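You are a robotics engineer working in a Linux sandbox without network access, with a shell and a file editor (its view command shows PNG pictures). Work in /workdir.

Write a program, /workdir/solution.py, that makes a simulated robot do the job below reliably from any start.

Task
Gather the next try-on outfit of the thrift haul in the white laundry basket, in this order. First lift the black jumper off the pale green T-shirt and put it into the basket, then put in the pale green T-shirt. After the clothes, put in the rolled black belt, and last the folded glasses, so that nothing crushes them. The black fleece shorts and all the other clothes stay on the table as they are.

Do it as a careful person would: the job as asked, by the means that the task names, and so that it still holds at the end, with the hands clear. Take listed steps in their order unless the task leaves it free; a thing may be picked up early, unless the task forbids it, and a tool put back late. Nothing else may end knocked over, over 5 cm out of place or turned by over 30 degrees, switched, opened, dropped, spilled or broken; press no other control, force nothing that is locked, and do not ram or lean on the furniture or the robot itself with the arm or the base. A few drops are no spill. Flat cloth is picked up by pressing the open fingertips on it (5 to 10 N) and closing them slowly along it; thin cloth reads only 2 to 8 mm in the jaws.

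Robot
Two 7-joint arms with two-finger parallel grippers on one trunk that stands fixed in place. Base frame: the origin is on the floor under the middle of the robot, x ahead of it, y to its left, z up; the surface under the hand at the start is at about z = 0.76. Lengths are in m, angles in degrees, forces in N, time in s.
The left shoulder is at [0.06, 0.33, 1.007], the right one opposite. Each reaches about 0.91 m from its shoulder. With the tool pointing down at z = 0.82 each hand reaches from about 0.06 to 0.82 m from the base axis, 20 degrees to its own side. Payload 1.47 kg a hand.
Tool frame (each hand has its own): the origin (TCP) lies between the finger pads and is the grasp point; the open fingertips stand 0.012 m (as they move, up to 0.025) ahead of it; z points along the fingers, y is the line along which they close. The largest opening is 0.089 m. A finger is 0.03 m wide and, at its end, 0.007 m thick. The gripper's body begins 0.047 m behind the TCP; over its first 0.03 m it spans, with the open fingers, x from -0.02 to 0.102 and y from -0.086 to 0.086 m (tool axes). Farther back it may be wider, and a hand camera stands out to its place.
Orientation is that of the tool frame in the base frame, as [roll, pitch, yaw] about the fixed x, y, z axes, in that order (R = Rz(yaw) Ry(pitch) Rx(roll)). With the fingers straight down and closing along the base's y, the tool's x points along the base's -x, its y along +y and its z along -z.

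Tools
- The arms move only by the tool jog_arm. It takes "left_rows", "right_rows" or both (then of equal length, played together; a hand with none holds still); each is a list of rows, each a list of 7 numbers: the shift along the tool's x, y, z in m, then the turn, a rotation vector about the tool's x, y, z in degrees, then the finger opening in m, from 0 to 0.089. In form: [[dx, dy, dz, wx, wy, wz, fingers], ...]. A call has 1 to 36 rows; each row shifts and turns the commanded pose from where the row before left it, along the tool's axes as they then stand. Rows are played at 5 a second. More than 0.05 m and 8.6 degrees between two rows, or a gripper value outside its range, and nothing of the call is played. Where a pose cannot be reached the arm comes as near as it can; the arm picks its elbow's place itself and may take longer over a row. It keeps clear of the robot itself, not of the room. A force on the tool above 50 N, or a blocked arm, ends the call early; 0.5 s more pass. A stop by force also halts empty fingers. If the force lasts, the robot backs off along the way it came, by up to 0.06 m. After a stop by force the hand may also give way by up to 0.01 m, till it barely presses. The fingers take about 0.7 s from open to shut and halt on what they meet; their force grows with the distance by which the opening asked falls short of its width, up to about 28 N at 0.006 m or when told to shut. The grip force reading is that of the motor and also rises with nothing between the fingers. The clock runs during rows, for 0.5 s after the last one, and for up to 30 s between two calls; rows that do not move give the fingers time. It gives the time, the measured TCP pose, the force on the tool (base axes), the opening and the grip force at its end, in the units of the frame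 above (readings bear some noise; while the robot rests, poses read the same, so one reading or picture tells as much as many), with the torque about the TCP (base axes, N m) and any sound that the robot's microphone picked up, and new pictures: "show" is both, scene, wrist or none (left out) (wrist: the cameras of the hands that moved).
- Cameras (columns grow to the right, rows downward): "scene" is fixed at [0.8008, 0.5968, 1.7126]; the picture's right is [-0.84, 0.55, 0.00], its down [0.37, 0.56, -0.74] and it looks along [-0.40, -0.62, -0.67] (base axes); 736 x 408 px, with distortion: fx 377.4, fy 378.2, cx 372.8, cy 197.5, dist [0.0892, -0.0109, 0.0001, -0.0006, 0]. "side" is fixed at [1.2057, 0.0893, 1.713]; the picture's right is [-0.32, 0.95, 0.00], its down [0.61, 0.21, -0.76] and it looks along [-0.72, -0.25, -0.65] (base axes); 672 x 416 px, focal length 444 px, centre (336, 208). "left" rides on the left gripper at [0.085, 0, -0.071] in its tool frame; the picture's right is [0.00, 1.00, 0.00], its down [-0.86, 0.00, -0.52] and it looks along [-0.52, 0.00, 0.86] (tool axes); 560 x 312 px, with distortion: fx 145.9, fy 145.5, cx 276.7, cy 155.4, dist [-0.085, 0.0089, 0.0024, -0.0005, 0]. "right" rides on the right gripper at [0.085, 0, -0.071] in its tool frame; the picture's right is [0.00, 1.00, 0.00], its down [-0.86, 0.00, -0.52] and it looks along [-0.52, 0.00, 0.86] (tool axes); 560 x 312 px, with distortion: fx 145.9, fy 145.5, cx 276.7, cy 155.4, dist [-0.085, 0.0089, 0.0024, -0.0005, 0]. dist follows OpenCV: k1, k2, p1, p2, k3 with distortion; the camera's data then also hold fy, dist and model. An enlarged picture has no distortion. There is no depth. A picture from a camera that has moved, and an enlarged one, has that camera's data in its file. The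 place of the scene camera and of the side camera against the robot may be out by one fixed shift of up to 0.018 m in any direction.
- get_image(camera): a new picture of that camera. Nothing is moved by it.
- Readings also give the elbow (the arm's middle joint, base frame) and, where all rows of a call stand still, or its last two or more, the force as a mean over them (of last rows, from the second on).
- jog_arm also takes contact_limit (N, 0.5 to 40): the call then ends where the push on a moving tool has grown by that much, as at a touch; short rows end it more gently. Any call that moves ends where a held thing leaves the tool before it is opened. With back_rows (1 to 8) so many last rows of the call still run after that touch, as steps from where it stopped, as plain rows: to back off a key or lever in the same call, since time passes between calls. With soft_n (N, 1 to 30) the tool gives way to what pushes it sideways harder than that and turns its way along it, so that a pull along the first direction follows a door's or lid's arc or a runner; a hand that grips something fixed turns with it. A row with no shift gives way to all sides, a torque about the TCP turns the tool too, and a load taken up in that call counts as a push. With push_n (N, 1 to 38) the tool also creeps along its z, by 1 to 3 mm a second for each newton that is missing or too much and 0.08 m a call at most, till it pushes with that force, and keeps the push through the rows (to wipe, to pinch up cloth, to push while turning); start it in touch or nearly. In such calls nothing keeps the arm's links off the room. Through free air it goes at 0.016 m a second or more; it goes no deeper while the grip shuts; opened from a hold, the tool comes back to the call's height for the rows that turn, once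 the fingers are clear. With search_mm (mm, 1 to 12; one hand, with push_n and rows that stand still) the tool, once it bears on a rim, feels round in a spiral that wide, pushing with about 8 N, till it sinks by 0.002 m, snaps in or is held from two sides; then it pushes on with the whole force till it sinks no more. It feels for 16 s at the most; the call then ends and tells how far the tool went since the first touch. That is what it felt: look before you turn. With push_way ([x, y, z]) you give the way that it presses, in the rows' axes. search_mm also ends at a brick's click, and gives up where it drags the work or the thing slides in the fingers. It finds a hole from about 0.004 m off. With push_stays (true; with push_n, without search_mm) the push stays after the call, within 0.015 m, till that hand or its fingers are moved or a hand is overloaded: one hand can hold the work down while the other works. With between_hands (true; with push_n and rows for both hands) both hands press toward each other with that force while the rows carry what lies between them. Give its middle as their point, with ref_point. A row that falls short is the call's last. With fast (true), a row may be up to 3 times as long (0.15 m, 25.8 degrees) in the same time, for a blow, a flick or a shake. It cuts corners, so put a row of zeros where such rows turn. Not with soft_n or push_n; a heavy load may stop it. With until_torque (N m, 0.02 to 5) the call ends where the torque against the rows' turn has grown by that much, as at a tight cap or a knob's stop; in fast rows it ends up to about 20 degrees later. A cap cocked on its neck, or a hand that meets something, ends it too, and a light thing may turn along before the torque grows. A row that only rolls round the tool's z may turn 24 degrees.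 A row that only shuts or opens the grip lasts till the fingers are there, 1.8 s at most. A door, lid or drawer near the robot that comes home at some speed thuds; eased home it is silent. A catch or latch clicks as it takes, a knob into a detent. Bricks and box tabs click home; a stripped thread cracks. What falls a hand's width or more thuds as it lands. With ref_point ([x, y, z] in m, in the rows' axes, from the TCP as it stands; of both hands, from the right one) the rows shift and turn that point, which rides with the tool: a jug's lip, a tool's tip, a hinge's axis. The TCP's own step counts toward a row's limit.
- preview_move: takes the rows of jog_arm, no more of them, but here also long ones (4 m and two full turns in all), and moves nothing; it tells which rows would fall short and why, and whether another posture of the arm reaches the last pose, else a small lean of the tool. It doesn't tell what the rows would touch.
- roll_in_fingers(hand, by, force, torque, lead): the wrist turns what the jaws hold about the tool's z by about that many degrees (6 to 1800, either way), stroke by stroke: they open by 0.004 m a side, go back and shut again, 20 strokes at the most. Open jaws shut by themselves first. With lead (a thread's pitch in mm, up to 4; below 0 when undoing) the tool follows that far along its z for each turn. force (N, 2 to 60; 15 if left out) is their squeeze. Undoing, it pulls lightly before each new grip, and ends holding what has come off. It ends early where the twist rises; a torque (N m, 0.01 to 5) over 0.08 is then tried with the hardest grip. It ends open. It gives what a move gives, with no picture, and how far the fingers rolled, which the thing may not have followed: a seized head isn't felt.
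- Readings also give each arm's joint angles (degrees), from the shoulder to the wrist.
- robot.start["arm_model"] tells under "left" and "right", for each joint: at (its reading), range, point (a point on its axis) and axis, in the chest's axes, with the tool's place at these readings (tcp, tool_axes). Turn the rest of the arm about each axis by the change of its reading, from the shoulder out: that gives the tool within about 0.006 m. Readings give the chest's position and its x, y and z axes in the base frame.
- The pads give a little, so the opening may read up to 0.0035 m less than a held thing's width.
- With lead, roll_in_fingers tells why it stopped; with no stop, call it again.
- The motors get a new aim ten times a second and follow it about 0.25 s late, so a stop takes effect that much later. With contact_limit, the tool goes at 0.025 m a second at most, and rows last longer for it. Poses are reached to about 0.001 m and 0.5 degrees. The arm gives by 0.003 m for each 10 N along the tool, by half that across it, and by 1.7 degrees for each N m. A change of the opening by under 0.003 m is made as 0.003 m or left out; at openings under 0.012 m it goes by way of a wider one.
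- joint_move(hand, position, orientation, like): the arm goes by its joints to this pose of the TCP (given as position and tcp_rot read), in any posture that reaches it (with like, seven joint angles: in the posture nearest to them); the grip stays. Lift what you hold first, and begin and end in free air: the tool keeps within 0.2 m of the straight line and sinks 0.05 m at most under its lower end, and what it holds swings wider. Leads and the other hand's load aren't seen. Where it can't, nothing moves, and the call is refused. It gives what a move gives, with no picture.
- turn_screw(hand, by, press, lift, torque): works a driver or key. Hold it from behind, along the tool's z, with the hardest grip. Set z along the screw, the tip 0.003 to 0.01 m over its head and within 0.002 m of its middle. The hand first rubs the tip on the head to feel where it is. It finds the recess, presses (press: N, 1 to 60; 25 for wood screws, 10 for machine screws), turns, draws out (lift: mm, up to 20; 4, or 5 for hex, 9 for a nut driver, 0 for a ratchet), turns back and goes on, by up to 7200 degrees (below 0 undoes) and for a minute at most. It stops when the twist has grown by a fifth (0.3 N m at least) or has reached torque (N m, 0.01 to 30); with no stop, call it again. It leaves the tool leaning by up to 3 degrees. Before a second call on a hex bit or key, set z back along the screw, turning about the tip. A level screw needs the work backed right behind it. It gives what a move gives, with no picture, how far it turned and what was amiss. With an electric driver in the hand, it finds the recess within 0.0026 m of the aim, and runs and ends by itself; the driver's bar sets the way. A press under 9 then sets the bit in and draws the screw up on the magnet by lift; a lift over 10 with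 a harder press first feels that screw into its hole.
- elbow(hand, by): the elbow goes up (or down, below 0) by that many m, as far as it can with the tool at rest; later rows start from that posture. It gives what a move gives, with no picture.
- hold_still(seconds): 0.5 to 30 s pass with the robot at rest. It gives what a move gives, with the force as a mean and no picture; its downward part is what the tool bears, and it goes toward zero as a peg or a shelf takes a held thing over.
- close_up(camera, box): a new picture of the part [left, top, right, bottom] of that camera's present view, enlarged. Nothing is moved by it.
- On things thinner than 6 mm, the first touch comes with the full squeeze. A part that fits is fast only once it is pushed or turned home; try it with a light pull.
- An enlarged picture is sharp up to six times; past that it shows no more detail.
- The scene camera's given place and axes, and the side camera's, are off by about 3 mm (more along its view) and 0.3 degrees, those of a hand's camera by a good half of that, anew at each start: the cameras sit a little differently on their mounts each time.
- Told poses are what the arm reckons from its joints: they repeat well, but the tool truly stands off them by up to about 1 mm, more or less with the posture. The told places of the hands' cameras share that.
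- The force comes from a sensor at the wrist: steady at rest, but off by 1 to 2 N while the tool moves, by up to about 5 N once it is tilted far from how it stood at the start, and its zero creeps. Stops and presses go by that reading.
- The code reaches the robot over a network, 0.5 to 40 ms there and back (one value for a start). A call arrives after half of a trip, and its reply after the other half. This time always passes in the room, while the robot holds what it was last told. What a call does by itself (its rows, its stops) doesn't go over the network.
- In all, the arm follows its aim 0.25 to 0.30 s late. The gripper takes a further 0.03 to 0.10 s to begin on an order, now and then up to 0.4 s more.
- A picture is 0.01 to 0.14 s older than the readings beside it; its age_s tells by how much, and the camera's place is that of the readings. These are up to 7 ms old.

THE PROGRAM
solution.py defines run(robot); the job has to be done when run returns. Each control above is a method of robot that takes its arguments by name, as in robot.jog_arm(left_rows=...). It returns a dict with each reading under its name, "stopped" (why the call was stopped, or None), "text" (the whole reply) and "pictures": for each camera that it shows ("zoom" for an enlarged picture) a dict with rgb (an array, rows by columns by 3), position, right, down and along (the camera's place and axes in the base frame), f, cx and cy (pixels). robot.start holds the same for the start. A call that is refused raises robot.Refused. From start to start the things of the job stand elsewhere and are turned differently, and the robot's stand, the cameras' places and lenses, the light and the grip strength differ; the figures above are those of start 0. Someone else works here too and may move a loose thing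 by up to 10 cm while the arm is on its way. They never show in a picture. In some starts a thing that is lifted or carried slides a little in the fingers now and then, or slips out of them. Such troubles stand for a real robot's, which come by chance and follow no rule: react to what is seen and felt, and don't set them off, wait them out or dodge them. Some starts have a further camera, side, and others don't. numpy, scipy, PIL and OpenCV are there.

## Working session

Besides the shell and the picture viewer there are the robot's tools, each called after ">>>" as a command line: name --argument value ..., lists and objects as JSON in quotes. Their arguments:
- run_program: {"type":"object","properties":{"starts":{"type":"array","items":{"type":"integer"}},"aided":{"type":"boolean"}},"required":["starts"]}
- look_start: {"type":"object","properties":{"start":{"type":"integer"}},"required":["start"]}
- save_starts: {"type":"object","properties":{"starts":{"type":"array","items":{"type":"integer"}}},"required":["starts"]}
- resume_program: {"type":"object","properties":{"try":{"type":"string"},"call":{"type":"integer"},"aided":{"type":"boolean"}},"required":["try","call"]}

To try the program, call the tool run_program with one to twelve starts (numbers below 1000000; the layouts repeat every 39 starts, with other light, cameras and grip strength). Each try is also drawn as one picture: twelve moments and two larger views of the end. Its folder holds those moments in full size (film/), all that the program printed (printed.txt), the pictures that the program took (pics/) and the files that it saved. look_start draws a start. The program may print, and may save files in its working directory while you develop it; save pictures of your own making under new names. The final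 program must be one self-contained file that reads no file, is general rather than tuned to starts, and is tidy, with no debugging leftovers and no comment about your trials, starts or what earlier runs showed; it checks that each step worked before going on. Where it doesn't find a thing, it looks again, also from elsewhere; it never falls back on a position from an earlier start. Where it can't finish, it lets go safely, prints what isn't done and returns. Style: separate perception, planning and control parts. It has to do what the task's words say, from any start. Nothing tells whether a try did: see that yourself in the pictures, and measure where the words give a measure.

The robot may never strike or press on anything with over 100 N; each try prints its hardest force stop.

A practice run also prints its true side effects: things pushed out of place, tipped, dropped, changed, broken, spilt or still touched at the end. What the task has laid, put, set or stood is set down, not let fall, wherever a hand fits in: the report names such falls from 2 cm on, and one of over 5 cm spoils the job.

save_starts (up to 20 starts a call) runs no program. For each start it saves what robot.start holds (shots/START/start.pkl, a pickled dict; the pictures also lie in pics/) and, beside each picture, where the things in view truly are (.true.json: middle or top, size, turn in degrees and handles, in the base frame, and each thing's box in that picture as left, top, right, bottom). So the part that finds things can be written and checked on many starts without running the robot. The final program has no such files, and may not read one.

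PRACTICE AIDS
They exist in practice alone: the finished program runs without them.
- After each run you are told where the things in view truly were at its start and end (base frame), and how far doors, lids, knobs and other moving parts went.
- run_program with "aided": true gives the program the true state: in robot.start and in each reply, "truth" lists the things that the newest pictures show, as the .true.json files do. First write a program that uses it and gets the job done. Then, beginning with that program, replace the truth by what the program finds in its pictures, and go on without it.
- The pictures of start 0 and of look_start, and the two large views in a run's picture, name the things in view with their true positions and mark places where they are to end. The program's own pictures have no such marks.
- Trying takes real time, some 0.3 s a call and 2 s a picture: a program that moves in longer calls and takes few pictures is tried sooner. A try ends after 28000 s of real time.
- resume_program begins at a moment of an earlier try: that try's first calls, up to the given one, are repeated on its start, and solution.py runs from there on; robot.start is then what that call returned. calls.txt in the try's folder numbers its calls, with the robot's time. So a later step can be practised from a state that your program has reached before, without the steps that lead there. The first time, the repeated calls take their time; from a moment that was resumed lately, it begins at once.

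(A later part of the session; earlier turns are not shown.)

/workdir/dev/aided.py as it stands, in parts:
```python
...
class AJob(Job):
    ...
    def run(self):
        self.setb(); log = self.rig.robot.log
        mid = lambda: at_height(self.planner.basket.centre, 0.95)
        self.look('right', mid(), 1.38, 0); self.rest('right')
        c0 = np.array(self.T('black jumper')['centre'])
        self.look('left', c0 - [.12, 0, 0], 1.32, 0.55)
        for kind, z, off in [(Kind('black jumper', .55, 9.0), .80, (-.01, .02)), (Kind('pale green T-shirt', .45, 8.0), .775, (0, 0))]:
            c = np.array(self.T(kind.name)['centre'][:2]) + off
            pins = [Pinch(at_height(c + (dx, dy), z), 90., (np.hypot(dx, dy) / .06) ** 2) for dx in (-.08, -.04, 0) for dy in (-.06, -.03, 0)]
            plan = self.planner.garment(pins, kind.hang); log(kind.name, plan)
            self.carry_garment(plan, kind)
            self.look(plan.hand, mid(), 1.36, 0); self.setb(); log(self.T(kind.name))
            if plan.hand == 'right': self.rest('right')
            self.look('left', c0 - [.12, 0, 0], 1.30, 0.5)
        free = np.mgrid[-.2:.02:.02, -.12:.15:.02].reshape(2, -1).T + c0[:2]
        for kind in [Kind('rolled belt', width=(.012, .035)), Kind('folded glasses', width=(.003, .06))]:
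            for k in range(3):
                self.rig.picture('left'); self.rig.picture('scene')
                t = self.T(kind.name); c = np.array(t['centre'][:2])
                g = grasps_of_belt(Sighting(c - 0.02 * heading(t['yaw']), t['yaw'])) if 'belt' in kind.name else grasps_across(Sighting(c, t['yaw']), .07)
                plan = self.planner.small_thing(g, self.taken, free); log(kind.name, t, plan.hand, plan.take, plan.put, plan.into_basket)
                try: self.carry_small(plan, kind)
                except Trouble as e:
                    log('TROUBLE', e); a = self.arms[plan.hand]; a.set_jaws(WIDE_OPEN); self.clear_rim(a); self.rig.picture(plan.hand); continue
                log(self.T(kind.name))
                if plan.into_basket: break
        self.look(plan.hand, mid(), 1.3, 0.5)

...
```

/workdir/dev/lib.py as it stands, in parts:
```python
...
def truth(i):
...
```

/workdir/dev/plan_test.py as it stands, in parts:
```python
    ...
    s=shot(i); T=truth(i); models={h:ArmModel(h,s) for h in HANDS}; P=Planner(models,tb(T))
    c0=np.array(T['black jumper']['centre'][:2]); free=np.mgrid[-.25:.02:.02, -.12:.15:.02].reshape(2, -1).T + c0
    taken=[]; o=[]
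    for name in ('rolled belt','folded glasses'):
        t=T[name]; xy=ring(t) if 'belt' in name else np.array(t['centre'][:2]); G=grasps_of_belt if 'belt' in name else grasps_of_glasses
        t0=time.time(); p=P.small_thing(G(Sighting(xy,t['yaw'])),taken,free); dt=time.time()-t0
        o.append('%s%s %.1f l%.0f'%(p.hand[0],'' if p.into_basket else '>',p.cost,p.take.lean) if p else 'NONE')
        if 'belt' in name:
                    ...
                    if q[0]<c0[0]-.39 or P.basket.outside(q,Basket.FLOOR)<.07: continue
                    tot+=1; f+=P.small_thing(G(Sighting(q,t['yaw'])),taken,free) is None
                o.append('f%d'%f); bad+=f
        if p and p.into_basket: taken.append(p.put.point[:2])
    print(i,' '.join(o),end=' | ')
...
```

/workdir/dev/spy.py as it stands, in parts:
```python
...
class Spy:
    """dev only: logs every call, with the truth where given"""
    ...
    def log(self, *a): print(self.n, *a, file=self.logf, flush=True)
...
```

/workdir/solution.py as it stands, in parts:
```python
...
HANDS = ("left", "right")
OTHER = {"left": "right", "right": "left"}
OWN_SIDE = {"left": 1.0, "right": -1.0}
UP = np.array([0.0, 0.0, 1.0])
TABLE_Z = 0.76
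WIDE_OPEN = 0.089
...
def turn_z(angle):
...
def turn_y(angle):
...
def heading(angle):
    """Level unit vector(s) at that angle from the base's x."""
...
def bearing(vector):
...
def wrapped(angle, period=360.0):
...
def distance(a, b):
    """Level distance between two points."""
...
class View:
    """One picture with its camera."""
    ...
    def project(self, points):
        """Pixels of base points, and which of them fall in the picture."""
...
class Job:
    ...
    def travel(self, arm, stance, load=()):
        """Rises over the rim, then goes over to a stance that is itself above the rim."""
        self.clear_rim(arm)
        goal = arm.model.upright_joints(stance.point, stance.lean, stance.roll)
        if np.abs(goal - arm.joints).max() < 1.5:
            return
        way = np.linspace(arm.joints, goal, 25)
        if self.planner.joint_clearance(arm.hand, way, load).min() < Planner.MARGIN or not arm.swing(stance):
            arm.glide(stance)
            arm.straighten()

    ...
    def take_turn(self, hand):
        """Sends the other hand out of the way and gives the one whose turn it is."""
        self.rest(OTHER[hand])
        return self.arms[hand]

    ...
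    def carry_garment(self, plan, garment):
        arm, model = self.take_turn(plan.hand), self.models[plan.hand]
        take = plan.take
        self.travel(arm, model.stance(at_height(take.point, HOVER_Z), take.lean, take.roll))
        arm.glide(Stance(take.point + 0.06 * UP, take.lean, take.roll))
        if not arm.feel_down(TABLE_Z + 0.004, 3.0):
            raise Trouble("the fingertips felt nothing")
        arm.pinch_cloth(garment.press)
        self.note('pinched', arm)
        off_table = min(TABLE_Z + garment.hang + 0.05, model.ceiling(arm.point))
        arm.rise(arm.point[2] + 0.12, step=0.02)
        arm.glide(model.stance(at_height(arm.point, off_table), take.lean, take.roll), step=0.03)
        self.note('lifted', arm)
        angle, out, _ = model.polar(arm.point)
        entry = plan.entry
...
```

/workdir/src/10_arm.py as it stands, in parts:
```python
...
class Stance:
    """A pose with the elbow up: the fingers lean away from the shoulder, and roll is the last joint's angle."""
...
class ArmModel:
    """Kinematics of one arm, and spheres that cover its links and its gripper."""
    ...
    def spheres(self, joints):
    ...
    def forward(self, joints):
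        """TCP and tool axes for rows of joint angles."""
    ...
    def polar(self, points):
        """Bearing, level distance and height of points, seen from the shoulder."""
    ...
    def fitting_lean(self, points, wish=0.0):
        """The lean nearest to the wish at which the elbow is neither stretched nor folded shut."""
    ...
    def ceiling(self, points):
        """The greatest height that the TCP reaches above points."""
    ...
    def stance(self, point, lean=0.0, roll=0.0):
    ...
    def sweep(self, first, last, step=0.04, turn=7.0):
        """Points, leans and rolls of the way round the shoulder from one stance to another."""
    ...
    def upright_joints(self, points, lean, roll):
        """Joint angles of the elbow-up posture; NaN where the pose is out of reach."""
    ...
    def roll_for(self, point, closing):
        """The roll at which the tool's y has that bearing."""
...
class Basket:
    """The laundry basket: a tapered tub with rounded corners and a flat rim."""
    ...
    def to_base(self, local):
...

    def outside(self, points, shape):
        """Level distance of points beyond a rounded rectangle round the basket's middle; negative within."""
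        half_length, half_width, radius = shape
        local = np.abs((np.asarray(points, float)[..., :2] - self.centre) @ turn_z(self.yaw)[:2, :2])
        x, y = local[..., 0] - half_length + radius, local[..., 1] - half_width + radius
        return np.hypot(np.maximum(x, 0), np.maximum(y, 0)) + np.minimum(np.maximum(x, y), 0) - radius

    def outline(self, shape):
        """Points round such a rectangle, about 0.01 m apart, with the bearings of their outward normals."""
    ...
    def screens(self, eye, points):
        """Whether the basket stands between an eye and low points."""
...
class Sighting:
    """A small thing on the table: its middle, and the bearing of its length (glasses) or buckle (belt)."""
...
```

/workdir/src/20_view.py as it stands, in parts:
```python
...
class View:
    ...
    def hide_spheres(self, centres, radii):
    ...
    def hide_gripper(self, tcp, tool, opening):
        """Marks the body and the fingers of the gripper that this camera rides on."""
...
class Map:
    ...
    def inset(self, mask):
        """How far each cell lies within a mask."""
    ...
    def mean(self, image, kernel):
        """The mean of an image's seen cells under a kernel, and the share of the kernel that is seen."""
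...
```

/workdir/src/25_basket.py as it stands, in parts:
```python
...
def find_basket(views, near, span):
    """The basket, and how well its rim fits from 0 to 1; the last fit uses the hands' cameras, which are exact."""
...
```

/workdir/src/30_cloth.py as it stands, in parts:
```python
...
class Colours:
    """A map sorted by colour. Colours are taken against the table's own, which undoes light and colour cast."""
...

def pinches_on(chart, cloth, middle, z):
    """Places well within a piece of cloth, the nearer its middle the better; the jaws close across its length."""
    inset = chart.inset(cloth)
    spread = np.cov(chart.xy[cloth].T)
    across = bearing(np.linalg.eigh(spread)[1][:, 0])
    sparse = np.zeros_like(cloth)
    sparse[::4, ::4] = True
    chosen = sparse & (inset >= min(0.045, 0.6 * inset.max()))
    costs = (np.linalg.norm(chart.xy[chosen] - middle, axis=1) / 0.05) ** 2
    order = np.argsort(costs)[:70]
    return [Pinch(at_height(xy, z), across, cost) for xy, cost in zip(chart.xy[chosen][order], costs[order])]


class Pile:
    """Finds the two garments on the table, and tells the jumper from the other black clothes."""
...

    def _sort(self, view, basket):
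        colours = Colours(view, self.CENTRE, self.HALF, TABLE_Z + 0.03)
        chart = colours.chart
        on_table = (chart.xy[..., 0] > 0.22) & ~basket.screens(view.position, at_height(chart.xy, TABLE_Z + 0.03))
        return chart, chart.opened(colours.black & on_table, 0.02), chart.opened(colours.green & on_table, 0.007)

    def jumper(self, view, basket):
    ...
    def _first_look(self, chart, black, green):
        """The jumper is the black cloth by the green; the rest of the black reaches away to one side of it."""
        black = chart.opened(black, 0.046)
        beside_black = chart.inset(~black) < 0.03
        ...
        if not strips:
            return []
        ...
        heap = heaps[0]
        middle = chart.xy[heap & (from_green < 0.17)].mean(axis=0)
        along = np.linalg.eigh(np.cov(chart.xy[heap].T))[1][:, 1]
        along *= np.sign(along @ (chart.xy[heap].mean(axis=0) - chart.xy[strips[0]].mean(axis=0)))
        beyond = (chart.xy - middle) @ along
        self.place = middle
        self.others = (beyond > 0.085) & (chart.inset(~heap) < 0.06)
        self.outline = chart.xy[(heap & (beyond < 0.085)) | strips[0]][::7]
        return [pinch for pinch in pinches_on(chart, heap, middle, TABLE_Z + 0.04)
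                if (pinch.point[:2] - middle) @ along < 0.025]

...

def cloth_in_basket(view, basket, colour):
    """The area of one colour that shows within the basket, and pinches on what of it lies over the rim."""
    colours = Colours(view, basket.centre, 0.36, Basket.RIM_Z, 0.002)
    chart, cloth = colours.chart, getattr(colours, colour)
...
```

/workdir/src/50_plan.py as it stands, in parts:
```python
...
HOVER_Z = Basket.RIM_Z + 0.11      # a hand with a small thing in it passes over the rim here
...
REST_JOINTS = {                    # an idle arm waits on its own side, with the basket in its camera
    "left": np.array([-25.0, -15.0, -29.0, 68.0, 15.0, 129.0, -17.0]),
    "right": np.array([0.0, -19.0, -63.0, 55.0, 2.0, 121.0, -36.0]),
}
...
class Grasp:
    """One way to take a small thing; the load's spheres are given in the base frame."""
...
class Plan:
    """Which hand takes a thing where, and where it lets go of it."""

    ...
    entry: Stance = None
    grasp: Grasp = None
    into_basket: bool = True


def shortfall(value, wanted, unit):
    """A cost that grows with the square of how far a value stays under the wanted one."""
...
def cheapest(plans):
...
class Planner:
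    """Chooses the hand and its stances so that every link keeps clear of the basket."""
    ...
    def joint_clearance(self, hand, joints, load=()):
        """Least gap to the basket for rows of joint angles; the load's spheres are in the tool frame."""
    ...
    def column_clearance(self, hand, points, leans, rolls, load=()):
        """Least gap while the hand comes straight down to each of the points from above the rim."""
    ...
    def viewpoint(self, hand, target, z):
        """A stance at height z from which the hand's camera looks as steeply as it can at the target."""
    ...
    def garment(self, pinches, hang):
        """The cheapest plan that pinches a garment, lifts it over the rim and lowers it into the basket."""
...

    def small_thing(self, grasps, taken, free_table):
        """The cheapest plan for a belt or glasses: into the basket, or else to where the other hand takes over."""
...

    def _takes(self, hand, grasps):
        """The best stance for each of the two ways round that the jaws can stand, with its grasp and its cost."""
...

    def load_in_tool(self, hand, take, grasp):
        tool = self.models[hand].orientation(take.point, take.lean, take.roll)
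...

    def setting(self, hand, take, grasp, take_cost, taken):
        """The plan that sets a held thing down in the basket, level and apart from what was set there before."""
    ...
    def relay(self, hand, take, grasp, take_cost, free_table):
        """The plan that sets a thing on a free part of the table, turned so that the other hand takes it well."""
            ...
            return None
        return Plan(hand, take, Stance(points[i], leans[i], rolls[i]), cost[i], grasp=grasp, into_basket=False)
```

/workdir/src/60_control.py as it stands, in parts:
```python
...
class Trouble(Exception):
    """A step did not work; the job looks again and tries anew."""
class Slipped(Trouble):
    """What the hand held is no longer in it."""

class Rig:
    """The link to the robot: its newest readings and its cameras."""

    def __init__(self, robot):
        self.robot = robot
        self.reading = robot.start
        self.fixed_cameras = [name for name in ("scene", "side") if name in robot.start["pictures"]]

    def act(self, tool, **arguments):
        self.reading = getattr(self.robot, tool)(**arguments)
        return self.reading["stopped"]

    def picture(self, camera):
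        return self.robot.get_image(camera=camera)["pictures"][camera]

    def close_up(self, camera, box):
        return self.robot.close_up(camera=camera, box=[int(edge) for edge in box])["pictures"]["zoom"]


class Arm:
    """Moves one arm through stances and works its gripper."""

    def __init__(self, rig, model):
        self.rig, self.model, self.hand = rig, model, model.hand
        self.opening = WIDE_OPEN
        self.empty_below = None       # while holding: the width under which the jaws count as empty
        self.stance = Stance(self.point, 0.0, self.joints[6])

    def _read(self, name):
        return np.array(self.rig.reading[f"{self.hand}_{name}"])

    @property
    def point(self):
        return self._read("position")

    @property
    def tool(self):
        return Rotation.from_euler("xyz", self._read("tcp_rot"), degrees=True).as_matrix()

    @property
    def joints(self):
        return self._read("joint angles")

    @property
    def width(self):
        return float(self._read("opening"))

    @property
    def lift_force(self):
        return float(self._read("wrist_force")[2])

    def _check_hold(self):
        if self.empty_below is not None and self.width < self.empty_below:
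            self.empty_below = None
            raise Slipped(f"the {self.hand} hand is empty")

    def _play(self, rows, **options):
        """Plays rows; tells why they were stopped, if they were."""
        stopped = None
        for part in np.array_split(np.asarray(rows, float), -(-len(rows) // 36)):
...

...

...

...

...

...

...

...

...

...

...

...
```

```bash
cd /workdir && python - <<'EOF'
p='/workdir/src/50_plan.py'; s=open(p).read()
s=s.replace('''    grasp: Grasp = None
    into_basket: bool = True
''','''    grasp: Grasp = None
    kind: str = "basket"         # or "relay" and "drag", after which the thing is still on the table
''')
s=s.replace("grasp=grasp, into_basket=False)",'grasp=grasp, kind="relay")')
a=s.index('    def small_thing('); b=s.index('    def _takes')
s=s[:a]+'''    def small_thing(self, thing, grasps, taken, free_table):
        """The cheapest plan for a belt or glasses: into the basket, or else to a better place on the table."""
        takes = [(hand, *take) for hand in HANDS for take in self._takes(hand, grasps)]
        best = cheapest(self.setting(*take, taken) for take in takes)
        if best and best.cost < 5:
            return best
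        relays = [self.relay(*take, free_table) for take in takes if take[0] == "left" or not best]
        return cheapest([best, *relays, *(self._drag(hand, thing, free_table) for hand in HANDS)])

'''+s[b:]
s+='''
    def _drag(self, hand, thing, free_table):
        """The plan that draws a thing out from under the basket's rim with the shut fingers on its top."""
        roomy = free_table[self.basket.outside(free_table, Basket.RIM) > 0.19]
        if not len(roomy) or self.basket.outside(thing.xy, Basket.RIM) > 0.16:
            return None
        way = min(roomy - thing.xy, key=np.linalg.norm)
        way *= min(1.0, 0.14 / np.linalg.norm(way))
        model, plans = self.models[hand], []
        for wish, roll, off in itertools.product((0.0, 10.0, 20.0, 30.0), np.arange(-135.0, 136.0, 45.0), (0.005, 0.02)):
            tip = at_height(thing.xy + off * way / np.linalg.norm(way), BELT_TOP)
            lean = float(model.fitting_lean(tip, wish))
            start = tip - 0.025 * model.orientation(tip, lean, roll)[:, 2]
            end = model.stance(start + at_height(way, 0.0), lean, roll)
            gap = self.column_clearance(hand, [start, end.point], [lean, end.lean], roll).min()
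            if gap > self.MARGIN and abs(end.lean - lean) < 5:
                cost = 7 + (lean / 20) ** 2 + (roll / 200) ** 2 + 20 * off + shortfall(gap, 0.04, 0.02)
                plans.append(Plan(hand, Stance(start, lean, roll), end, cost, kind="drag"))
        return cheapest(plans)
'''
open(p,'w').write(s)
p='/workdir/dev/plan_test.py'; s=open(p).read()
s=s.replace("P.small_thing(G(Sighting(xy,t['yaw'])),","P.small_thing(Sighting(xy),G(Sighting(xy,t['yaw'])),").replace("P.small_thing(G(Sighting(q,t['yaw'])),","P.small_thing(Sighting(q),G(Sighting(q,t['yaw'])),")
s=s.replace("'' if p.into_basket else '>'","{'basket':'','relay':'>','drag':'D'}[p.kind]").replace("p and p.into_basket","p and p.kind=='basket'")
open(p,'w').write(s)

p='/workdir/src/30_cloth.py'; s=open(p).read()
s=s.replace("def pinches_on(chart, cloth, middle, z):","def pinches_on(chart, cloth, middle, z, margin=0.045):")
s=s.replace("min(0.045, 0.6 * inset.max())","min(margin, 0.7 * inset.max())")
s=s.replace("heap & (from_green < 0.17)","heap & (from_green < 0.19)")
s=s.replace('''        beyond = (chart.xy - middle) @ along
''','''        beyond = (chart.xy - middle) @ along
        if chart.seen[np.linalg.norm(chart.xy - middle, axis=-1) < 0.16].mean() < 0.95:
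            return []
''')
s=s.replace("pinches_on(chart, heap, middle, TABLE_Z + 0.04)\n","pinches_on(chart, heap, middle, TABLE_Z + 0.04, 0.07)\n")
s=s.replace('''

def cloth_in_basket(''','''
    def t_shirt_gone(self, views, basket):
        """Whether the table shows bare where the T-shirt lay, and no camera shows the T-shirt there."""
        bare, green = [0.0], [0.0]
        for view in views:
            colours = Colours(view, self.place, 0.08, TABLE_Z + 0.015)
            visible = ~basket.screens(view.position, at_height(colours.chart.xy, TABLE_Z))
            bare.append(np.mean(colours.bare & visible))
            green.append(np.mean(colours.green))
        return max(bare) > 0.8 and max(green) < 0.1


def covers(view, point, colour):
    """Whether cloth of that colour lies all round a point, as far as the view shows it."""
    colours = Colours(view, point, 0.028, point[2])
    seen = colours.chart.seen
    return seen.mean() < 0.3 or getattr(colours, colour)[seen].mean() > 0.7


def free_places(view, known_table, basket):
    """Places with bare table all round them, between points that are known to be on the table."""
    colours = Colours(view, Pile.CENTRE, Pile.HALF, TABLE_Z)
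    chart = colours.chart
    corners = np.vstack([known_table, basket.outline(Basket.FLOOR)[0]])
    table = np.zeros(chart.seen.shape, np.uint8)
    cells = ((corners - chart.xy[0, 0]) / chart.pitch)[:, ::-1].astype(np.int32)
    cv2.fillConvexPoly(table, cv2.convexHull(np.ascontiguousarray(cells)), 1)
    room = (chart.inset(colours.bare) > 0.085) & (chart.inset(table) > 0.05) & (basket.outside(chart.xy, Basket.RIM) > 0.1)
    return chart.xy[::5, ::5][room[::5, ::5]]


def cloth_in_basket(''')
open(p,'w').write(s)

p='/workdir/src/60_control.py'; s=open(p).read()
a=s.index('class Rig:'); b=s.index('class Arm:')
s=s[:a]+'''class Rig:
    """The link to the robot: its newest readings and its cameras."""

    def __init__(self, robot):
        self.robot = robot
        self.reading = robot.start
        self.models = {hand: ArmModel(hand, robot.start) for hand in HANDS}
        self.cameras = [name for name in (*HANDS, "scene", "side") if name in robot.start["pictures"]]

    def act(self, tool, **arguments):
        self.reading = getattr(self.robot, tool)(**arguments)
        return self.reading["stopped"]

    def read(self, hand, name):
        return np.array(self.reading[f"{hand}_{name}"])

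    def tool(self, hand):
        return Rotation.from_euler("xyz", self.read(hand, "tcp_rot"), degrees=True).as_matrix()

    def _view(self, camera, picture):
        view = View(picture, on_hand=camera in HANDS)
        for hand, model in self.models.items():
            shown = model.sphere_link < (5 if hand == camera else 7)
            view.hide_spheres(model.spheres(self.read(hand, "joint angles"))[0][shown], model.sphere_radius[shown] + 0.008)
            if hand == camera:
                view.hide_gripper(self.read(hand, "position"), self.tool(hand), float(self.read(hand, "opening")))
        return view

    def first_views(self):
        return {camera: self._view(camera, self.robot.start["pictures"][camera]) for camera in self.cameras}

    def view(self, camera):
        return self._view(camera, self.robot.get_image(camera=camera)["pictures"][camera])

    def all_views(self):
        return {camera: self.view(camera) for camera in self.cameras}

    def sharp_views(self, camera, centre, radius, strips):
        """A whole picture, then enlarged strips that cover a circle on the table."""
        whole = self.view(camera)
        circle = at_height(np.asarray(centre) + radius * heading(np.arange(0, 360, 15)), TABLE_Z + 0.02)
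        pixels = np.clip(whole.project(circle)[0], 0, whole.size)
        (left, top), (right, bottom) = pixels.min(axis=0), pixels.max(axis=0)
        height = max((bottom - top) / strips + 4, 0.8 * (right - left) * whole.size[1] / whole.size[0], 56)
        size = np.minimum(height * whole.size / whole.size[1], whole.size)
        views = [whole]
        for row in top + (bottom - top) * (np.arange(strips) + 0.5) / strips:
            corner = np.clip(np.array([(left + right) / 2, row]) - size / 2, 0, whole.size - size)
            reply = self.robot.close_up(camera=camera, box=[int(edge) for edge in (*corner, *(corner + size))])
            views.append(self._view(camera, reply["pictures"]["zoom"]))
        return views


'''+s[b:]
a=s.index('class Arm:')
s=s[:a]+'''class Arm:
    """Moves one arm through stances and works its gripper."""

    def __init__(self, rig, hand):
        self.rig, self.model, self.hand = rig, rig.models[hand], hand
        self.opening = WIDE_OPEN
        self.empty_below = None       # while holding: the width under which the jaws count as empty
        self.stance = None
        self._note_stance()

    @property
    def point(self):
        return self.rig.read(self.hand, "position")

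    @property
    def tool(self):
        return self.rig.tool(self.hand)

    @property
    def joints(self):
        return self.rig.read(self.hand, "joint angles")

    @property
    def width(self):
        return float(self.rig.read(self.hand, "opening"))

    @property
    def holding(self):
        return self.empty_below is not None

    def _play(self, rows, **options):
        """Plays rows; tells why they were stopped, if they were."""
        stopped = None
        for part in np.array_split(np.asarray(rows, float), -(-len(rows) // 36)):
            stopped = self.rig.act("jog_arm", **{f"{self.hand}_rows": part.tolist()}, **options)
            if stopped:
                break
        return stopped

    def _rows(self, stance, step, turn):
        point, tool, rows = self.point, self.tool, []
        for aim, lean, roll in zip(*self.model.sweep(self.stance, stance, step, turn)):
            aim_tool = self.model.orientation(aim, lean, roll)
            rotation = Rotation.from_matrix(tool.T @ aim_tool).as_rotvec(degrees=True)
            parts = int(max(np.linalg.norm(aim - point) / 0.049, np.linalg.norm(rotation) / 8.5)) + 1
            shift = (aim - point) / parts
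            for _ in range(parts):
                rows.append([*(tool.T @ shift), *(rotation / parts), self.opening])
                tool = tool @ Rotation.from_rotvec(rotation / parts, degrees=True).as_matrix()
            point = aim
        return rows

    def _note_stance(self):
        """Takes the stance from the readings, after a move that did not end where it was aimed."""
        level = turn_z(-self.model.polar(self.point)[0]) @ self.tool
        lean = np.degrees(np.arctan2(level[0, 2], -level[2, 2]))
        closing = (turn_y(lean) @ level)[:, 1]
        roll = OWN_SIDE[self.hand] * (bearing(closing) - 90.0) - 180.0
        self.stance = Stance(self.point, float(lean), float(self.joints[6] + wrapped(roll - self.joints[6])))

    def _arrive(self, stance, stopped, may_touch=False):
        """Checks that the hand still holds what it held, and that it is where it was sent."""
        missed = np.linalg.norm(self.point - stance.point) > 0.025
        self.stance = stance
        if stopped or missed:
            if self.holding:
                self.rig.act("hold_still", seconds=0.8)
            self._note_stance()
        if self.holding and self.width < self.empty_below:
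            self.empty_below = None
            raise Slipped(f"the {self.hand} hand is empty")
        if missed and not (stopped and may_touch):
            raise Trouble(f"the {self.hand} hand did not get where it was sent ({stopped or 'it fell short'})")

    def glide(self, stance, step=0.04):
        """Goes to a stance on a way round the shoulder."""
        self._arrive(stance, self._play(self._rows(stance, step, 7.0)))

    def feel(self, stance, force):
        """Goes slowly toward a stance; tells whether it met that force on the way."""
        stopped = self._play(self._rows(stance, 0.005, 1.5), contact_limit=force)
        self._arrive(stance, stopped, may_touch=True)
        return bool(stopped)

    def at_height(self, z):
        return self.model.stance(at_height(self.stance.point, z), self.stance.lean, self.stance.roll)

    def rise(self, z, step=0.04):
        self.glide(self.at_height(z), step)

    def feel_down(self, z, force):
        return self.feel(self.at_height(z), force)

    def shift(self, offset, step=0.01):
        self.glide(self.model.stance(self.stance.point + offset, self.stance.lean, self.stance.roll), step)

    def draw(self, stance, force):
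        """Goes along the table while pressing down with that force."""
        level = Stance(at_height(stance.point, self.point[2]), stance.lean, stance.roll)
        self._play(self._rows(level, 0.006, 2.0), push_n=force, push_way=(self.tool.T @ -UP).tolist())
        self._note_stance()

    def swing_to_joints(self, joints):
        """Goes by the joints through free air; tells whether the robot accepted that."""
        tcp, tool = self.model.forward(joints)
        try:
            stopped = self.rig.act("joint_move", hand=self.hand, position=tcp[0].tolist(), like=list(map(float, joints)),
                                   orientation=Rotation.from_matrix(tool[0]).as_euler("xyz", degrees=True).tolist())
        except self.rig.robot.Refused:
            return False
        self._note_stance()
        self._arrive(Stance(tcp[0], self.stance.lean, self.stance.roll), stopped)
        return True

    def swing(self, stance):
        joints = self.model.upright_joints(stance.point, stance.lean, stance.roll)
        if np.isnan(joints).any() or not self.swing_to_joints(joints):
            return False
        self.stance = stance
        return True

    def straighten(self):
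        """Brings the elbow back up where gliding has let it drift aside."""
        if np.abs(self.joints[[2, 4]]).max() > 12 and not self.swing(self.stance):
            self.rig.act("elbow", hand=self.hand, by=0.2)

    def set_jaws(self, opening, rows=1):
        openings = np.linspace(min(self.width, WIDE_OPEN), opening, rows + 1)[1:].clip(0, WIDE_OPEN)
        self.opening, self.empty_below = opening, None
        self._play([[0.0] * 6 + [each] for each in openings])

    def grip(self, least, most):
        """Shuts the jaws on a thing and checks that they hold something of a fitting width."""
        self.set_jaws(0.0, rows=2)
        self._hold(least, most)

    def pinch_cloth(self, force):
        """Presses the open fingertips on cloth and draws them together along it."""
        openings = [WIDE_OPEN] * 4 + list(np.linspace(0.08, 0.0, 9)) + [0.0]
        self.opening = 0.0
        self._play([[0.0] * 6 + [each] for each in openings], push_n=force, push_way=(self.tool.T @ -UP).tolist())
        self.stance = Stance(self.point, self.stance.lean, self.stance.roll)
        self._hold(0.0012, 0.06)

    def _hold(self, least, most):
        if not least < self.width < most:
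            raise Trouble(f"the {self.hand} jaws shut to {self.width:.3f} m")
        self.empty_below = min(least, 0.008)
'''
open(p,'w').write(s)
EOF
python dev/plan_test.py 1 | tr '|' '\n' | grep -v "^ *[0-9]* [lr] .*f0 [lr]" | tr '\n' '|'
cat > src/70_job.py <<'EOF'


# ---------------------------------------------------------------------------
# The job
# ---------------------------------------------------------------------------

@dataclass
class Garment:
    name: str
    colour: str
    find: object       # (view, basket) -> pinches
    hang: float        # how far it may hang under the fingers
    press: float


@dataclass
class Item:
    name: str
    find: object       # (views, centre, half, basket) -> sightings
    grasps: object     # sighting -> grasps
    period: float      # the turn after which it looks the same
    settle: float      # the force with which it is bedded on the clothes


class Moved(Trouble):
    """A thing is no longer where the plan has it."""


class Job:
    """Takes the four steps in their order; each looks, acts, checks, and tries anew where it failed."""

    ATTEMPTS = 9
    LOOK_Z = TABLE_Z + 0.17
    LAST_LOOK_Z = TABLE_Z + 0.075
    TABLE_PARTS = (("left", (0.42, 0.14)), ("right", (0.40, -0.05)), ("left", (0.36, 0.36)),
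                   ("left", (0.66, 0.20)), ("right", (0.62, -0.30)), ("right", (0.34, -0.50)))

    def __init__(self, robot):
        self.rig = Rig(robot)
        self.arms = {hand: Arm(self.rig, hand) for hand in HANDS}
        self.planner = Planner(self.rig.models)
        self.pile = Pile()
        self.first_views = self.rig.first_views()
        self.known_table = np.empty((0, 2))
        self.free_table = np.empty((0, 2))
        self.taken = []            # where small things lie in the basket, in the basket's own axes

    @property
    def basket(self):
        return self.planner.basket

    def run(self):
        """Does the steps in their order; gives the names of the things that are not in the basket."""
        steps = [(self.gather_garment, Garment("black jumper", "black", self.pile.jumper, 0.55, 9.0)),
                 (self.gather_garment, Garment("pale green T-shirt", "green", self.pile.t_shirt, 0.45, 8.0)),
                 (self.gather_item, Item("rolled belt", find_belts, grasps_of_belt, 360.0, 5.0)),
                 (self.gather_item, Item("folded glasses", find_glasses, grasps_of_glasses, 180.0, 3.0))]
        done = 0
        try:
            if self.locate_basket():
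                while done < len(steps) and steps[done][0](steps[done][1]):
                    done += 1
        except (Trouble, self.rig.robot.Refused) as trouble:
            print(f"Had to stop: {trouble}")
        self.clear_hands()
        return [thing.name for _, thing in steps[done:]]

    # -- travelling -----------------------------------------------------------

    def clear_rim(self, arm):
        if arm.point[2] < HOVER_Z - 0.01:
            arm.rise(HOVER_Z)

    def travel(self, arm, stance, load=()):
        """Rises over the rim, then goes over to a stance that is itself above the rim."""
        self.clear_rim(arm)
        goal = arm.model.upright_joints(stance.point, stance.lean, stance.roll)
        if np.abs(goal - arm.joints).max() < 1.5:
            return
        way = np.linspace(arm.joints, goal, 25)
        too_near = self.basket and self.planner.joint_clearance(arm.hand, way, load).min() < Planner.MARGIN
        if too_near or not arm.swing(stance):
            arm.glide(stance)
            arm.straighten()

    def hover(self, arm, stance, load=()):
        self.travel(arm, arm.model.stance(at_height(stance.point, HOVER_Z), stance.lean, stance.roll), load)

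    def rest(self, hand):
        arm = self.arms[hand]
        self.clear_rim(arm)
        if np.abs(arm.joints - REST_JOINTS[hand]).max() > 8 and not arm.swing_to_joints(REST_JOINTS[hand]):
            arm.glide(arm.model.stance(arm.model.forward(REST_JOINTS[hand])[0][0], 20.0, 0.0))

    def take_turn(self, hand):
        """Sends the other hand out of the way and gives the one whose turn it is."""
        self.rest(OTHER[hand])
        return self.arms[hand]

    def look_at(self, hand, xy, z=TABLE_Z, height=1.34):
        self.travel(self.take_turn(hand), self.planner.viewpoint(hand, at_height(xy, z), height))

    def let_go(self, arm, home=None):
        """Sets down what a hand still holds, where it came from if that can be reached, and lifts the open hand."""
        try:
            if arm.holding and home is not None and distance(arm.point, home.point) > 0.03:
                self.hover(arm, home)
        except Trouble:
            pass
        try:
            if arm.holding:
                arm.feel_down(TABLE_Z + 0.015, 4.0)
        except Trouble:
            pass
        arm.set_jaws(WIDE_OPEN, rows=2)
        self.clear_rim(arm)

    def clear_hands(self):
        for hand in sorted(HANDS, key=lambda each: self.arms[each].point[2]):
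            try:
                if self.arms[hand].opening < WIDE_OPEN:
                    self.let_go(self.arms[hand])
                self.clear_rim(self.arms[hand])
            except (Trouble, self.rig.robot.Refused) as trouble:
                print(f"The {hand} hand could not be taken clear: {trouble}")

    # -- the basket -----------------------------------------------------------

    def locate_basket(self):
        views = list(self.first_views.values())
        for hand, xy in (("right", (0.5, -0.35)), ("right", (0.5, -0.65)), ("left", (0.55, 0.1)), (None, None)):
            basket, fit = find_basket(views, np.array([0.55, -0.2]), 0.6)
            if fit > 0.45:
                self.planner.basket = basket
                return True
            if hand:
                self.look_at(hand, xy, Basket.RIM_Z, 1.42)
                views = list(self.rig.all_views().values())
        return False

    def watch_basket(self, views=None):
        """Fits the basket anew; tells whether it has been moved."""
        basket, fit = find_basket(list((views or self.rig.all_views()).values()), self.basket.centre, 0.14)
        moved = fit > 0.4 and (distance(basket.centre, self.basket.centre) > 0.025
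                               or abs(wrapped(basket.yaw - self.basket.yaw, 180.0)) > 6)
        if moved or fit > 0.6:
            self.planner.basket = Basket(basket.centre, self.basket.yaw + wrapped(basket.yaw - self.basket.yaw, 180.0))
        return moved

    # -- the clothes ----------------------------------------------------------

    def gather_garment(self, garment):
        pinches = garment.find(self.first_views["left"], self.basket) if self.pile.place is None else []
        for _ in range(self.ATTEMPTS):
            pinches = pinches or self.search_garment(garment)
            plan = self.planner.garment(pinches, garment.hang)
            if plan is None:
                return False
            arm, pinches = self.take_turn(plan.hand), []
            try:
                self.pinch_up(arm, plan, garment)
            except Trouble:
                self.let_go(arm)
                if plan.take.point[2] < Basket.RIM_Z:
                    continue
            try:
                if arm.holding:
                    self.lay_in_basket(arm, plan, garment)
            except Trouble:
                self.let_go(arm, plan.take)
            inside, pinches = self.inspect_basket(plan.hand, garment)
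            if inside and not pinches:
                return True
        return False

    def search_garment(self, garment):
        known = [] if self.pile.place is None else [("left", self.pile.place - [0.08, 0.0])]
        for hand, xy in known + list(self.TABLE_PARTS):
            self.look_at(hand, xy)
            pinches = garment.find(self.rig.view(hand), self.basket)
            if pinches:
                return pinches
        return []

    def pinch_up(self, arm, plan, garment):
        take = plan.take
        on_rim = take.point[2] > Basket.RIM_Z
        self.hover(arm, take)
        if not on_rim and not covers(self.rig.view(arm.hand), take.point, garment.colour):
            self.pile.forget_if_untouched()
            raise Moved(f"the {garment.name} is not under the hand")
        arm.glide(Stance(take.point + 0.06 * UP, take.lean, take.roll))
        if not arm.feel_down(Basket.RIM_Z - 0.01 if on_rim else TABLE_Z + 0.004, 3.0):
            raise Trouble("the fingertips felt nothing")
        self.pile.touched = True
        arm.pinch_cloth(5.0 if on_rim else garment.press)
        arm.rise(arm.point[2] + 0.12, step=0.02)

    def lay_in_basket(self, arm, plan, garment):
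        model, entry, put = arm.model, plan.entry, plan.put
        arm.rise(min(max(TABLE_Z + garment.hang + 0.05, arm.point[2]), model.ceiling(arm.point)), step=0.03)
        angle, out, _ = model.polar(arm.point)
        arm.glide(model.stance(model.place(angle, min(out, model.polar(entry.point)[1]), entry.point[2])), step=0.03)
        views = self.rig.all_views()
        if garment.colour == "black" and self.pile.t_shirt_gone(views.values(), self.basket):
            raise Trouble("the T-shirt has come up with the jumper")
        if self.watch_basket(views):
            entry, put = self.laying(arm, garment)
        arm.glide(entry, step=0.03)
        arm.glide(model.stance(at_height(put.point, HOVER_Z + 0.04), put.lean, put.roll), step=0.03)
        arm.straighten()
        if self.watch_basket():
            entry, put = self.laying(arm, garment)
            arm.glide(entry, step=0.03)
            arm.glide(model.stance(at_height(put.point, HOVER_Z + 0.04), put.lean, put.roll), step=0.03)
        arm.glide(model.stance(at_height(put.point, Basket.RIM_Z - 0.07), put.lean, put.roll), step=0.03)
        arm.feel(put, 4.0)
        arm.set_jaws(WIDE_OPEN)
        self.clear_rim(arm)

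    def laying(self, arm, garment):
        laying = self.planner.laying(arm.hand, garment.hang)
        if laying is None:
            raise Moved("the basket is out of this hand's reach")
        return laying[:2]

    def inspect_basket(self, hand, garment):
        """Whether a garment shows in the basket, and pinches on what of it lies over the rim."""
        self.look_at(hand, self.basket.centre, Basket.RIM_Z - 0.05, 1.38)
        views = self.rig.all_views()
        self.watch_basket(views)
        area, over_rim = cloth_in_basket(views[hand], self.basket, garment.colour)
        return area > 0.008, over_rim

    # -- the belt and the glasses ---------------------------------------------

    def gather_item(self, item):
        place, false_leads = None, []
        for _ in range(self.ATTEMPTS):
            thing = self.search_item(item, place, false_leads)
            if thing is None:
                return False
            place = thing.xy
            plan = self.planner.small_thing(thing, item.grasps(thing), self.taken_places(), self.free_table)
            if plan is None:
                false_leads.append(thing.xy)
                continue
            arm = self.take_turn(plan.hand)
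            try:
                if not self.home_in(arm, plan, item, thing):
                    false_leads.append(thing.xy)
                    raise Moved(f"the {item.name} is not under the hand")
                false_leads = []
                if plan.kind == "drag":
                    self.drag(arm, plan)
                else:
                    self.pick_up(arm, plan)
                    plan = self.set_down(arm, plan, item)
                place = plan.put.point[:2]
                if plan.kind == "basket":
                    self.taken.append(self.basket.to_local(place))
                    return True
            except Slipped:
                place = arm.point[:2]
                self.let_go(arm)
                if self.basket.outside(place, Basket.MOUTH) < -0.04:
                    self.taken.append(self.basket.to_local(place))
                    return True
            except Trouble:
                self.let_go(arm, plan.take)
        return False

    def taken_places(self):
        return [self.basket.to_base(local) for local in self.taken]

    def search_item(self, item, place, false_leads):
        """Looks where the thing was last, then at one part of the table after the other."""
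        known = [] if place is None else [(hand, place) for hand in (HANDS if place[1] > -0.1 else HANDS[::-1])]
        for hand, xy in known[:1] + list(self.TABLE_PARTS[:1]) + known[1:] + list(self.TABLE_PARTS[1:]):
            self.look_at(hand, xy)
            views = self.rig.sharp_views(hand, xy, 0.40, 2)
            self.watch_basket({hand: views[0], **{camera: self.rig.view(camera) for camera in self.rig.cameras
                                                  if camera != hand}})
            for thing in item.find(views, xy, 0.45, self.basket):
                if all(distance(thing.xy, lead) > 0.04 for lead in false_leads):
                    self.free_table = free_places(views[0], np.vstack([self.pile.outline, thing.xy]), self.basket)
                    return thing
        return None

    def home_in(self, arm, plan, item, thing):
        """Comes down over a thing in two stages and fits the plan to it; tells whether the thing is there at all."""
        self.hover(arm, plan.take)
        planned = thing.xy
        for z in (self.LOOK_Z, self.LAST_LOOK_Z, self.LAST_LOOK_Z, self.LAST_LOOK_Z):
            aim = plan.take.point + (0.0 if plan.grasp is None or plan.grasp.lead_in is None else plan.grasp.lead_in)
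            arm.glide(arm.model.stance(at_height(aim, z + 0.04 * thing.on_edge), plan.take.lean, plan.take.roll), 0.03)
            views = self.rig.sharp_views(arm.hand, thing.xy, 0.12, 1) if z == self.LOOK_Z else [self.rig.view(arm.hand)]
            fresh = min(item.find(views, thing.xy, 0.22, self.basket), key=lambda each: distance(each.xy, thing.xy),
                        default=None)
            if fresh is None:
                if z == self.LOOK_Z:
                    return False
                raise Moved(f"the {item.name} is no longer under the hand")
            turn = wrapped(fresh.angle - thing.angle, 180.0) if z == self.LOOK_Z else 0.0
            flipped = z == self.LOOK_Z and abs(wrapped(fresh.angle - thing.angle, item.period)) > 30
            if distance(fresh.xy, planned) > 0.03 or flipped or fresh.on_edge != thing.on_edge:
                raise Moved(f"the {item.name} lies otherwise than planned")
            settled = z < self.LOOK_Z and distance(fresh.xy, thing.xy) < 0.004
            self.planner.follow(plan, thing.xy, fresh.xy, turn)
            thing = Sighting(fresh.xy, thing.angle + turn, on_edge=thing.on_edge)
            if settled:
                return True
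        raise Moved(f"the {item.name} does not lie still")

    def drag(self, arm, plan):
        arm.set_jaws(0.02)
        if not arm.feel(Stance(plan.take.point - 0.02 * UP, plan.take.lean, plan.take.roll), 2.5):
            raise Trouble("the fingertips felt nothing")
        arm.draw(plan.put, 5.0)
        arm.rise(arm.point[2] + 0.05, step=0.015)
        self.let_go(arm)

    def pick_up(self, arm, plan):
        take, lead_in = plan.take, plan.grasp.lead_in
        first = take if lead_in is None else Stance(take.point + lead_in, take.lean, take.roll)
        arm.glide(Stance(at_height(first.point, arm.point[2]), take.lean, take.roll), step=0.01)
        if arm.feel(first, 3.0) and arm.point[2] > take.point[2] + 0.008:
            raise Trouble("a finger came down on the thing")
        if lead_in is not None:
            arm.set_jaws(0.075, rows=2)
            arm.set_jaws(WIDE_OPEN)
            arm.glide(take, step=0.006)
        arm.grip(*plan.grasp.widths)
        arm.rise(arm.point[2] + 0.05, step=0.015)

    def set_down(self, arm, plan, item):
        """Carries a thing over, beds it down and frees the fingers; gives the plan that it came to follow."""
        load = self.planner.load_in_tool(arm.hand, plan.take, plan.grasp)
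        for _ in range(3):
            self.hover(arm, plan.put, load)
            if plan.kind == "basket" and self.watch_basket():
                plan = self.replan(plan)
                continue
            put = plan.put
            if plan.kind == "relay":
                arm.glide(Stance(plan.take.point[2] * UP + at_height(put.point, 0.025), put.lean, put.roll), step=0.03)
            else:
                arm.glide(arm.model.stance(at_height(put.point, Basket.RIM_Z + 0.02), put.lean, put.roll), step=0.03)
            if not arm.feel(Stance(at_height(put.point, TABLE_Z + 0.012), put.lean, put.roll), item.settle):
                raise Trouble("nothing took the weight")
            if plan.kind == "basket" and self.watch_basket():
                plan = self.replan(plan)
                continue
            self.release(arm, plan)
            return plan
        raise Moved("the basket does not stand still")

    def replan(self, plan):
        held = (plan.hand, plan.take, plan.grasp, 0.0)
        plan = self.planner.setting(*held, self.taken_places()) or self.planner.relay(*held, self.free_table)
        if plan is None:
            raise Moved("the basket is out of this hand's reach")
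        return plan

    def release(self, arm, plan):
        arm.set_jaws(min(arm.width + 0.03, WIDE_OPEN), rows=3)
        if plan.grasp.lead_in is not None:
            back = self.rig.models[arm.hand].orientation(plan.take.point, plan.take.lean, plan.take.roll).T @ plan.grasp.lead_in
            arm.shift(0.7 * arm.tool @ back + 0.004 * UP, step=0.006)
        arm.rise(arm.point[2] + 0.06, step=0.012)
        self.clear_rim(arm)
        arm.opening = WIDE_OPEN


def run(robot):
    left_out = Job(robot).run()
    print("Not in the basket: " + ", ".join(left_out) + "." if left_out else "All four things are in the basket.")
EOF
python - <<'EOF'
p='/workdir/src/10_arm.py'; s=open(p).read()
s=s.replace('''    def outside(self, points, shape):''','''    def to_local(self, points):
        return (np.asarray(points, float)[..., :2] - self.centre) @ turn_z(self.yaw)[:2, :2]

    def outside(self, points, shape):''')
s=s.replace("np.abs((np.asarray(points, float)[..., :2] - self.centre) @ turn_z(self.yaw)[:2, :2])","np.abs(self.to_local(points))")
open(p,'w').write(s)
p='/workdir/src/30_cloth.py'; s=open(p).read()
s=s.replace('''covered

    def _sort''','''covered
        self.touched = False

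    def forget_if_untouched(self):
        if not self.touched:
            self.others = None

    def _sort''')
open(p,'w').write(s)
p='/workdir/src/50_plan.py'; s=open(p).read()
s=s.replace('''    def load_in_tool(''','''    def follow(self, plan, old, new, turn):
        """Fits a plan to a thing that lies a little otherwise: at new instead of old, and turned."""
        def carried(point):
            return at_height(new, 0.0) + turn_z(turn) @ (point - at_height(old, 0.0))

        model, take, grasp = self.models[plan.hand], plan.take, plan.grasp
        if grasp is None:
            plan.take = Stance(take.point + at_height(new - old, 0.0), take.lean, take.roll)
            return
        plan.grasp = Grasp(carried(grasp.point), grasp.closing + turn, grasp.widths,
                           [(carried(centre), radius) for centre, radius in grasp.load], grasp.cost,
                           None if grasp.lead_in is None else turn_z(turn) @ grasp.lead_in)
        roll = take.roll + wrapped(model.roll_for(plan.grasp.point, plan.grasp.closing) - take.roll, 180.0)
        plan.take = model.stance(plan.grasp.point, take.lean, roll)

    def load_in_tool(''')
open(p,'w').write(s)
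EOF
cat > dev/trace.py <<'EOF'


# ---- dev tracing ----
import functools, time as _time
def _short(x):
    if isinstance(x, (float, np.floating)): return '%.3f' % x
    if isinstance(x, np.ndarray): return str(np.round(x, 3).tolist()) if x.size < 5 else 'arr%d' % len(x)
    if isinstance(x, Stance): return '(%s l%.0f r%.0f)' % (_short(x.point), x.lean, x.roll)
    if isinstance(x, Plan): return 'Plan(%s %s %s->%s c%.1f)' % (x.hand, x.kind, _short(x.take), _short(x.put), x.cost)
    if isinstance(x, Sighting): return 'S(%s %.0f s%.2f%s)' % (_short(x.xy), x.angle, x.score, ' EDGE' * x.on_edge)
    if isinstance(x, Basket): return 'B(%s %.1f)' % (_short(x.centre), x.yaw)
    if isinstance(x, Pinch): return 'P(%s %.0f)' % (_short(x.point), x.closing)
    if isinstance(x, (list, tuple)): return '[' + ' '.join(_short(y) for y in x[:3]) + (' ..%d' % len(x) if len(x) > 3 else '') + ']'
    return str(x)
SPY = []
def _traced(owner, name, after=None):
    f = owner[name] if isinstance(owner, dict) else getattr(owner, name)
    @functools.wraps(f)
    def g(*a, **k):
        try: r = f(*a, **k)
        except Trouble as e:
            SPY[0].log('!!', name, type(e).__name__, e); raise
        SPY[0].log(name, _short(r) if r is not None else '', after(*a) if after else ''); return r
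    if isinstance(owner, dict): owner[name] = g
    else: setattr(owner, name, g)
def _arm(a, *r): return '%s %s w%.4f F%.1f t%.0f' % (a.hand[0], _short(a.point), a.width, a.rig.read(a.hand, 'wrist_force')[2], a.rig.reading['clock'])
def _tr(n):
    t = SPY[0].truth.get(n)
    return '' if t is None else 'T(%s %s tilt %s)' % (t['centre'], t.get('yaw'), t.get('tilt'))
for _n in ('find_basket', 'cloth_in_basket', 'covers', 'free_places'): _traced(globals(), _n)
_traced(globals(), 'find_belts', lambda *a: _tr('rolled belt')); _traced(globals(), 'find_glasses', lambda *a: _tr('folded glasses'))
for _n in ('jumper', 't_shirt', 't_shirt_gone'): _traced(Pile, _n)
for _n in ('garment', 'small_thing'): _traced(Planner, _n)
for _n in ('feel', 'grip', 'pinch_cloth', 'set_jaws', 'draw'): _traced(Arm, _n, _arm)
for _n in ('pinch_up', 'lay_in_basket', 'home_in', 'pick_up', 'drag', 'let_go'): _traced(Job, _n, lambda j, a, *r: _arm(a))
_traced(Job, 'set_down', lambda j, a, p, it: _tr(it.name))
for _n in ('gather_garment', 'gather_item'): _traced(Job, _n, lambda j, it: it.name)
_run = run
def run(robot):
    SPY.append(Spy(robot)); _run(SPY[0])
EOF
cat > dev/only_small.py <<'EOF'
def _skip(self, g):
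    if self.pile.place is None: self.pile.jumper(self.first_views['left'], self.basket)
    return True
Job.gather_garment = _skip
EOF
cat src/*.py dev/spy.py dev/trace.py dev/only_small.py > solution.py; python -c "
import ast;ast.parse(open('solution.py').read());exec(open('solution.py').read())"
```

```text
 13 lD 7.7 l0 rim 0.08 f0 l 0.0 l0 | 16 l> 5.6 l0 rim 0.11 f0 r 0.1 l0 | 22 l> 4.5 l0 rim 0.12 f0 l> 4.0 l0 | 24 l> 4.0 l0 rim 0.15 f0 r 1.3 l10 | 27 lD 7.3 l0 rim 0.11 f0 l 1.9 l0 | 0.15664005279541016 0 173|
```

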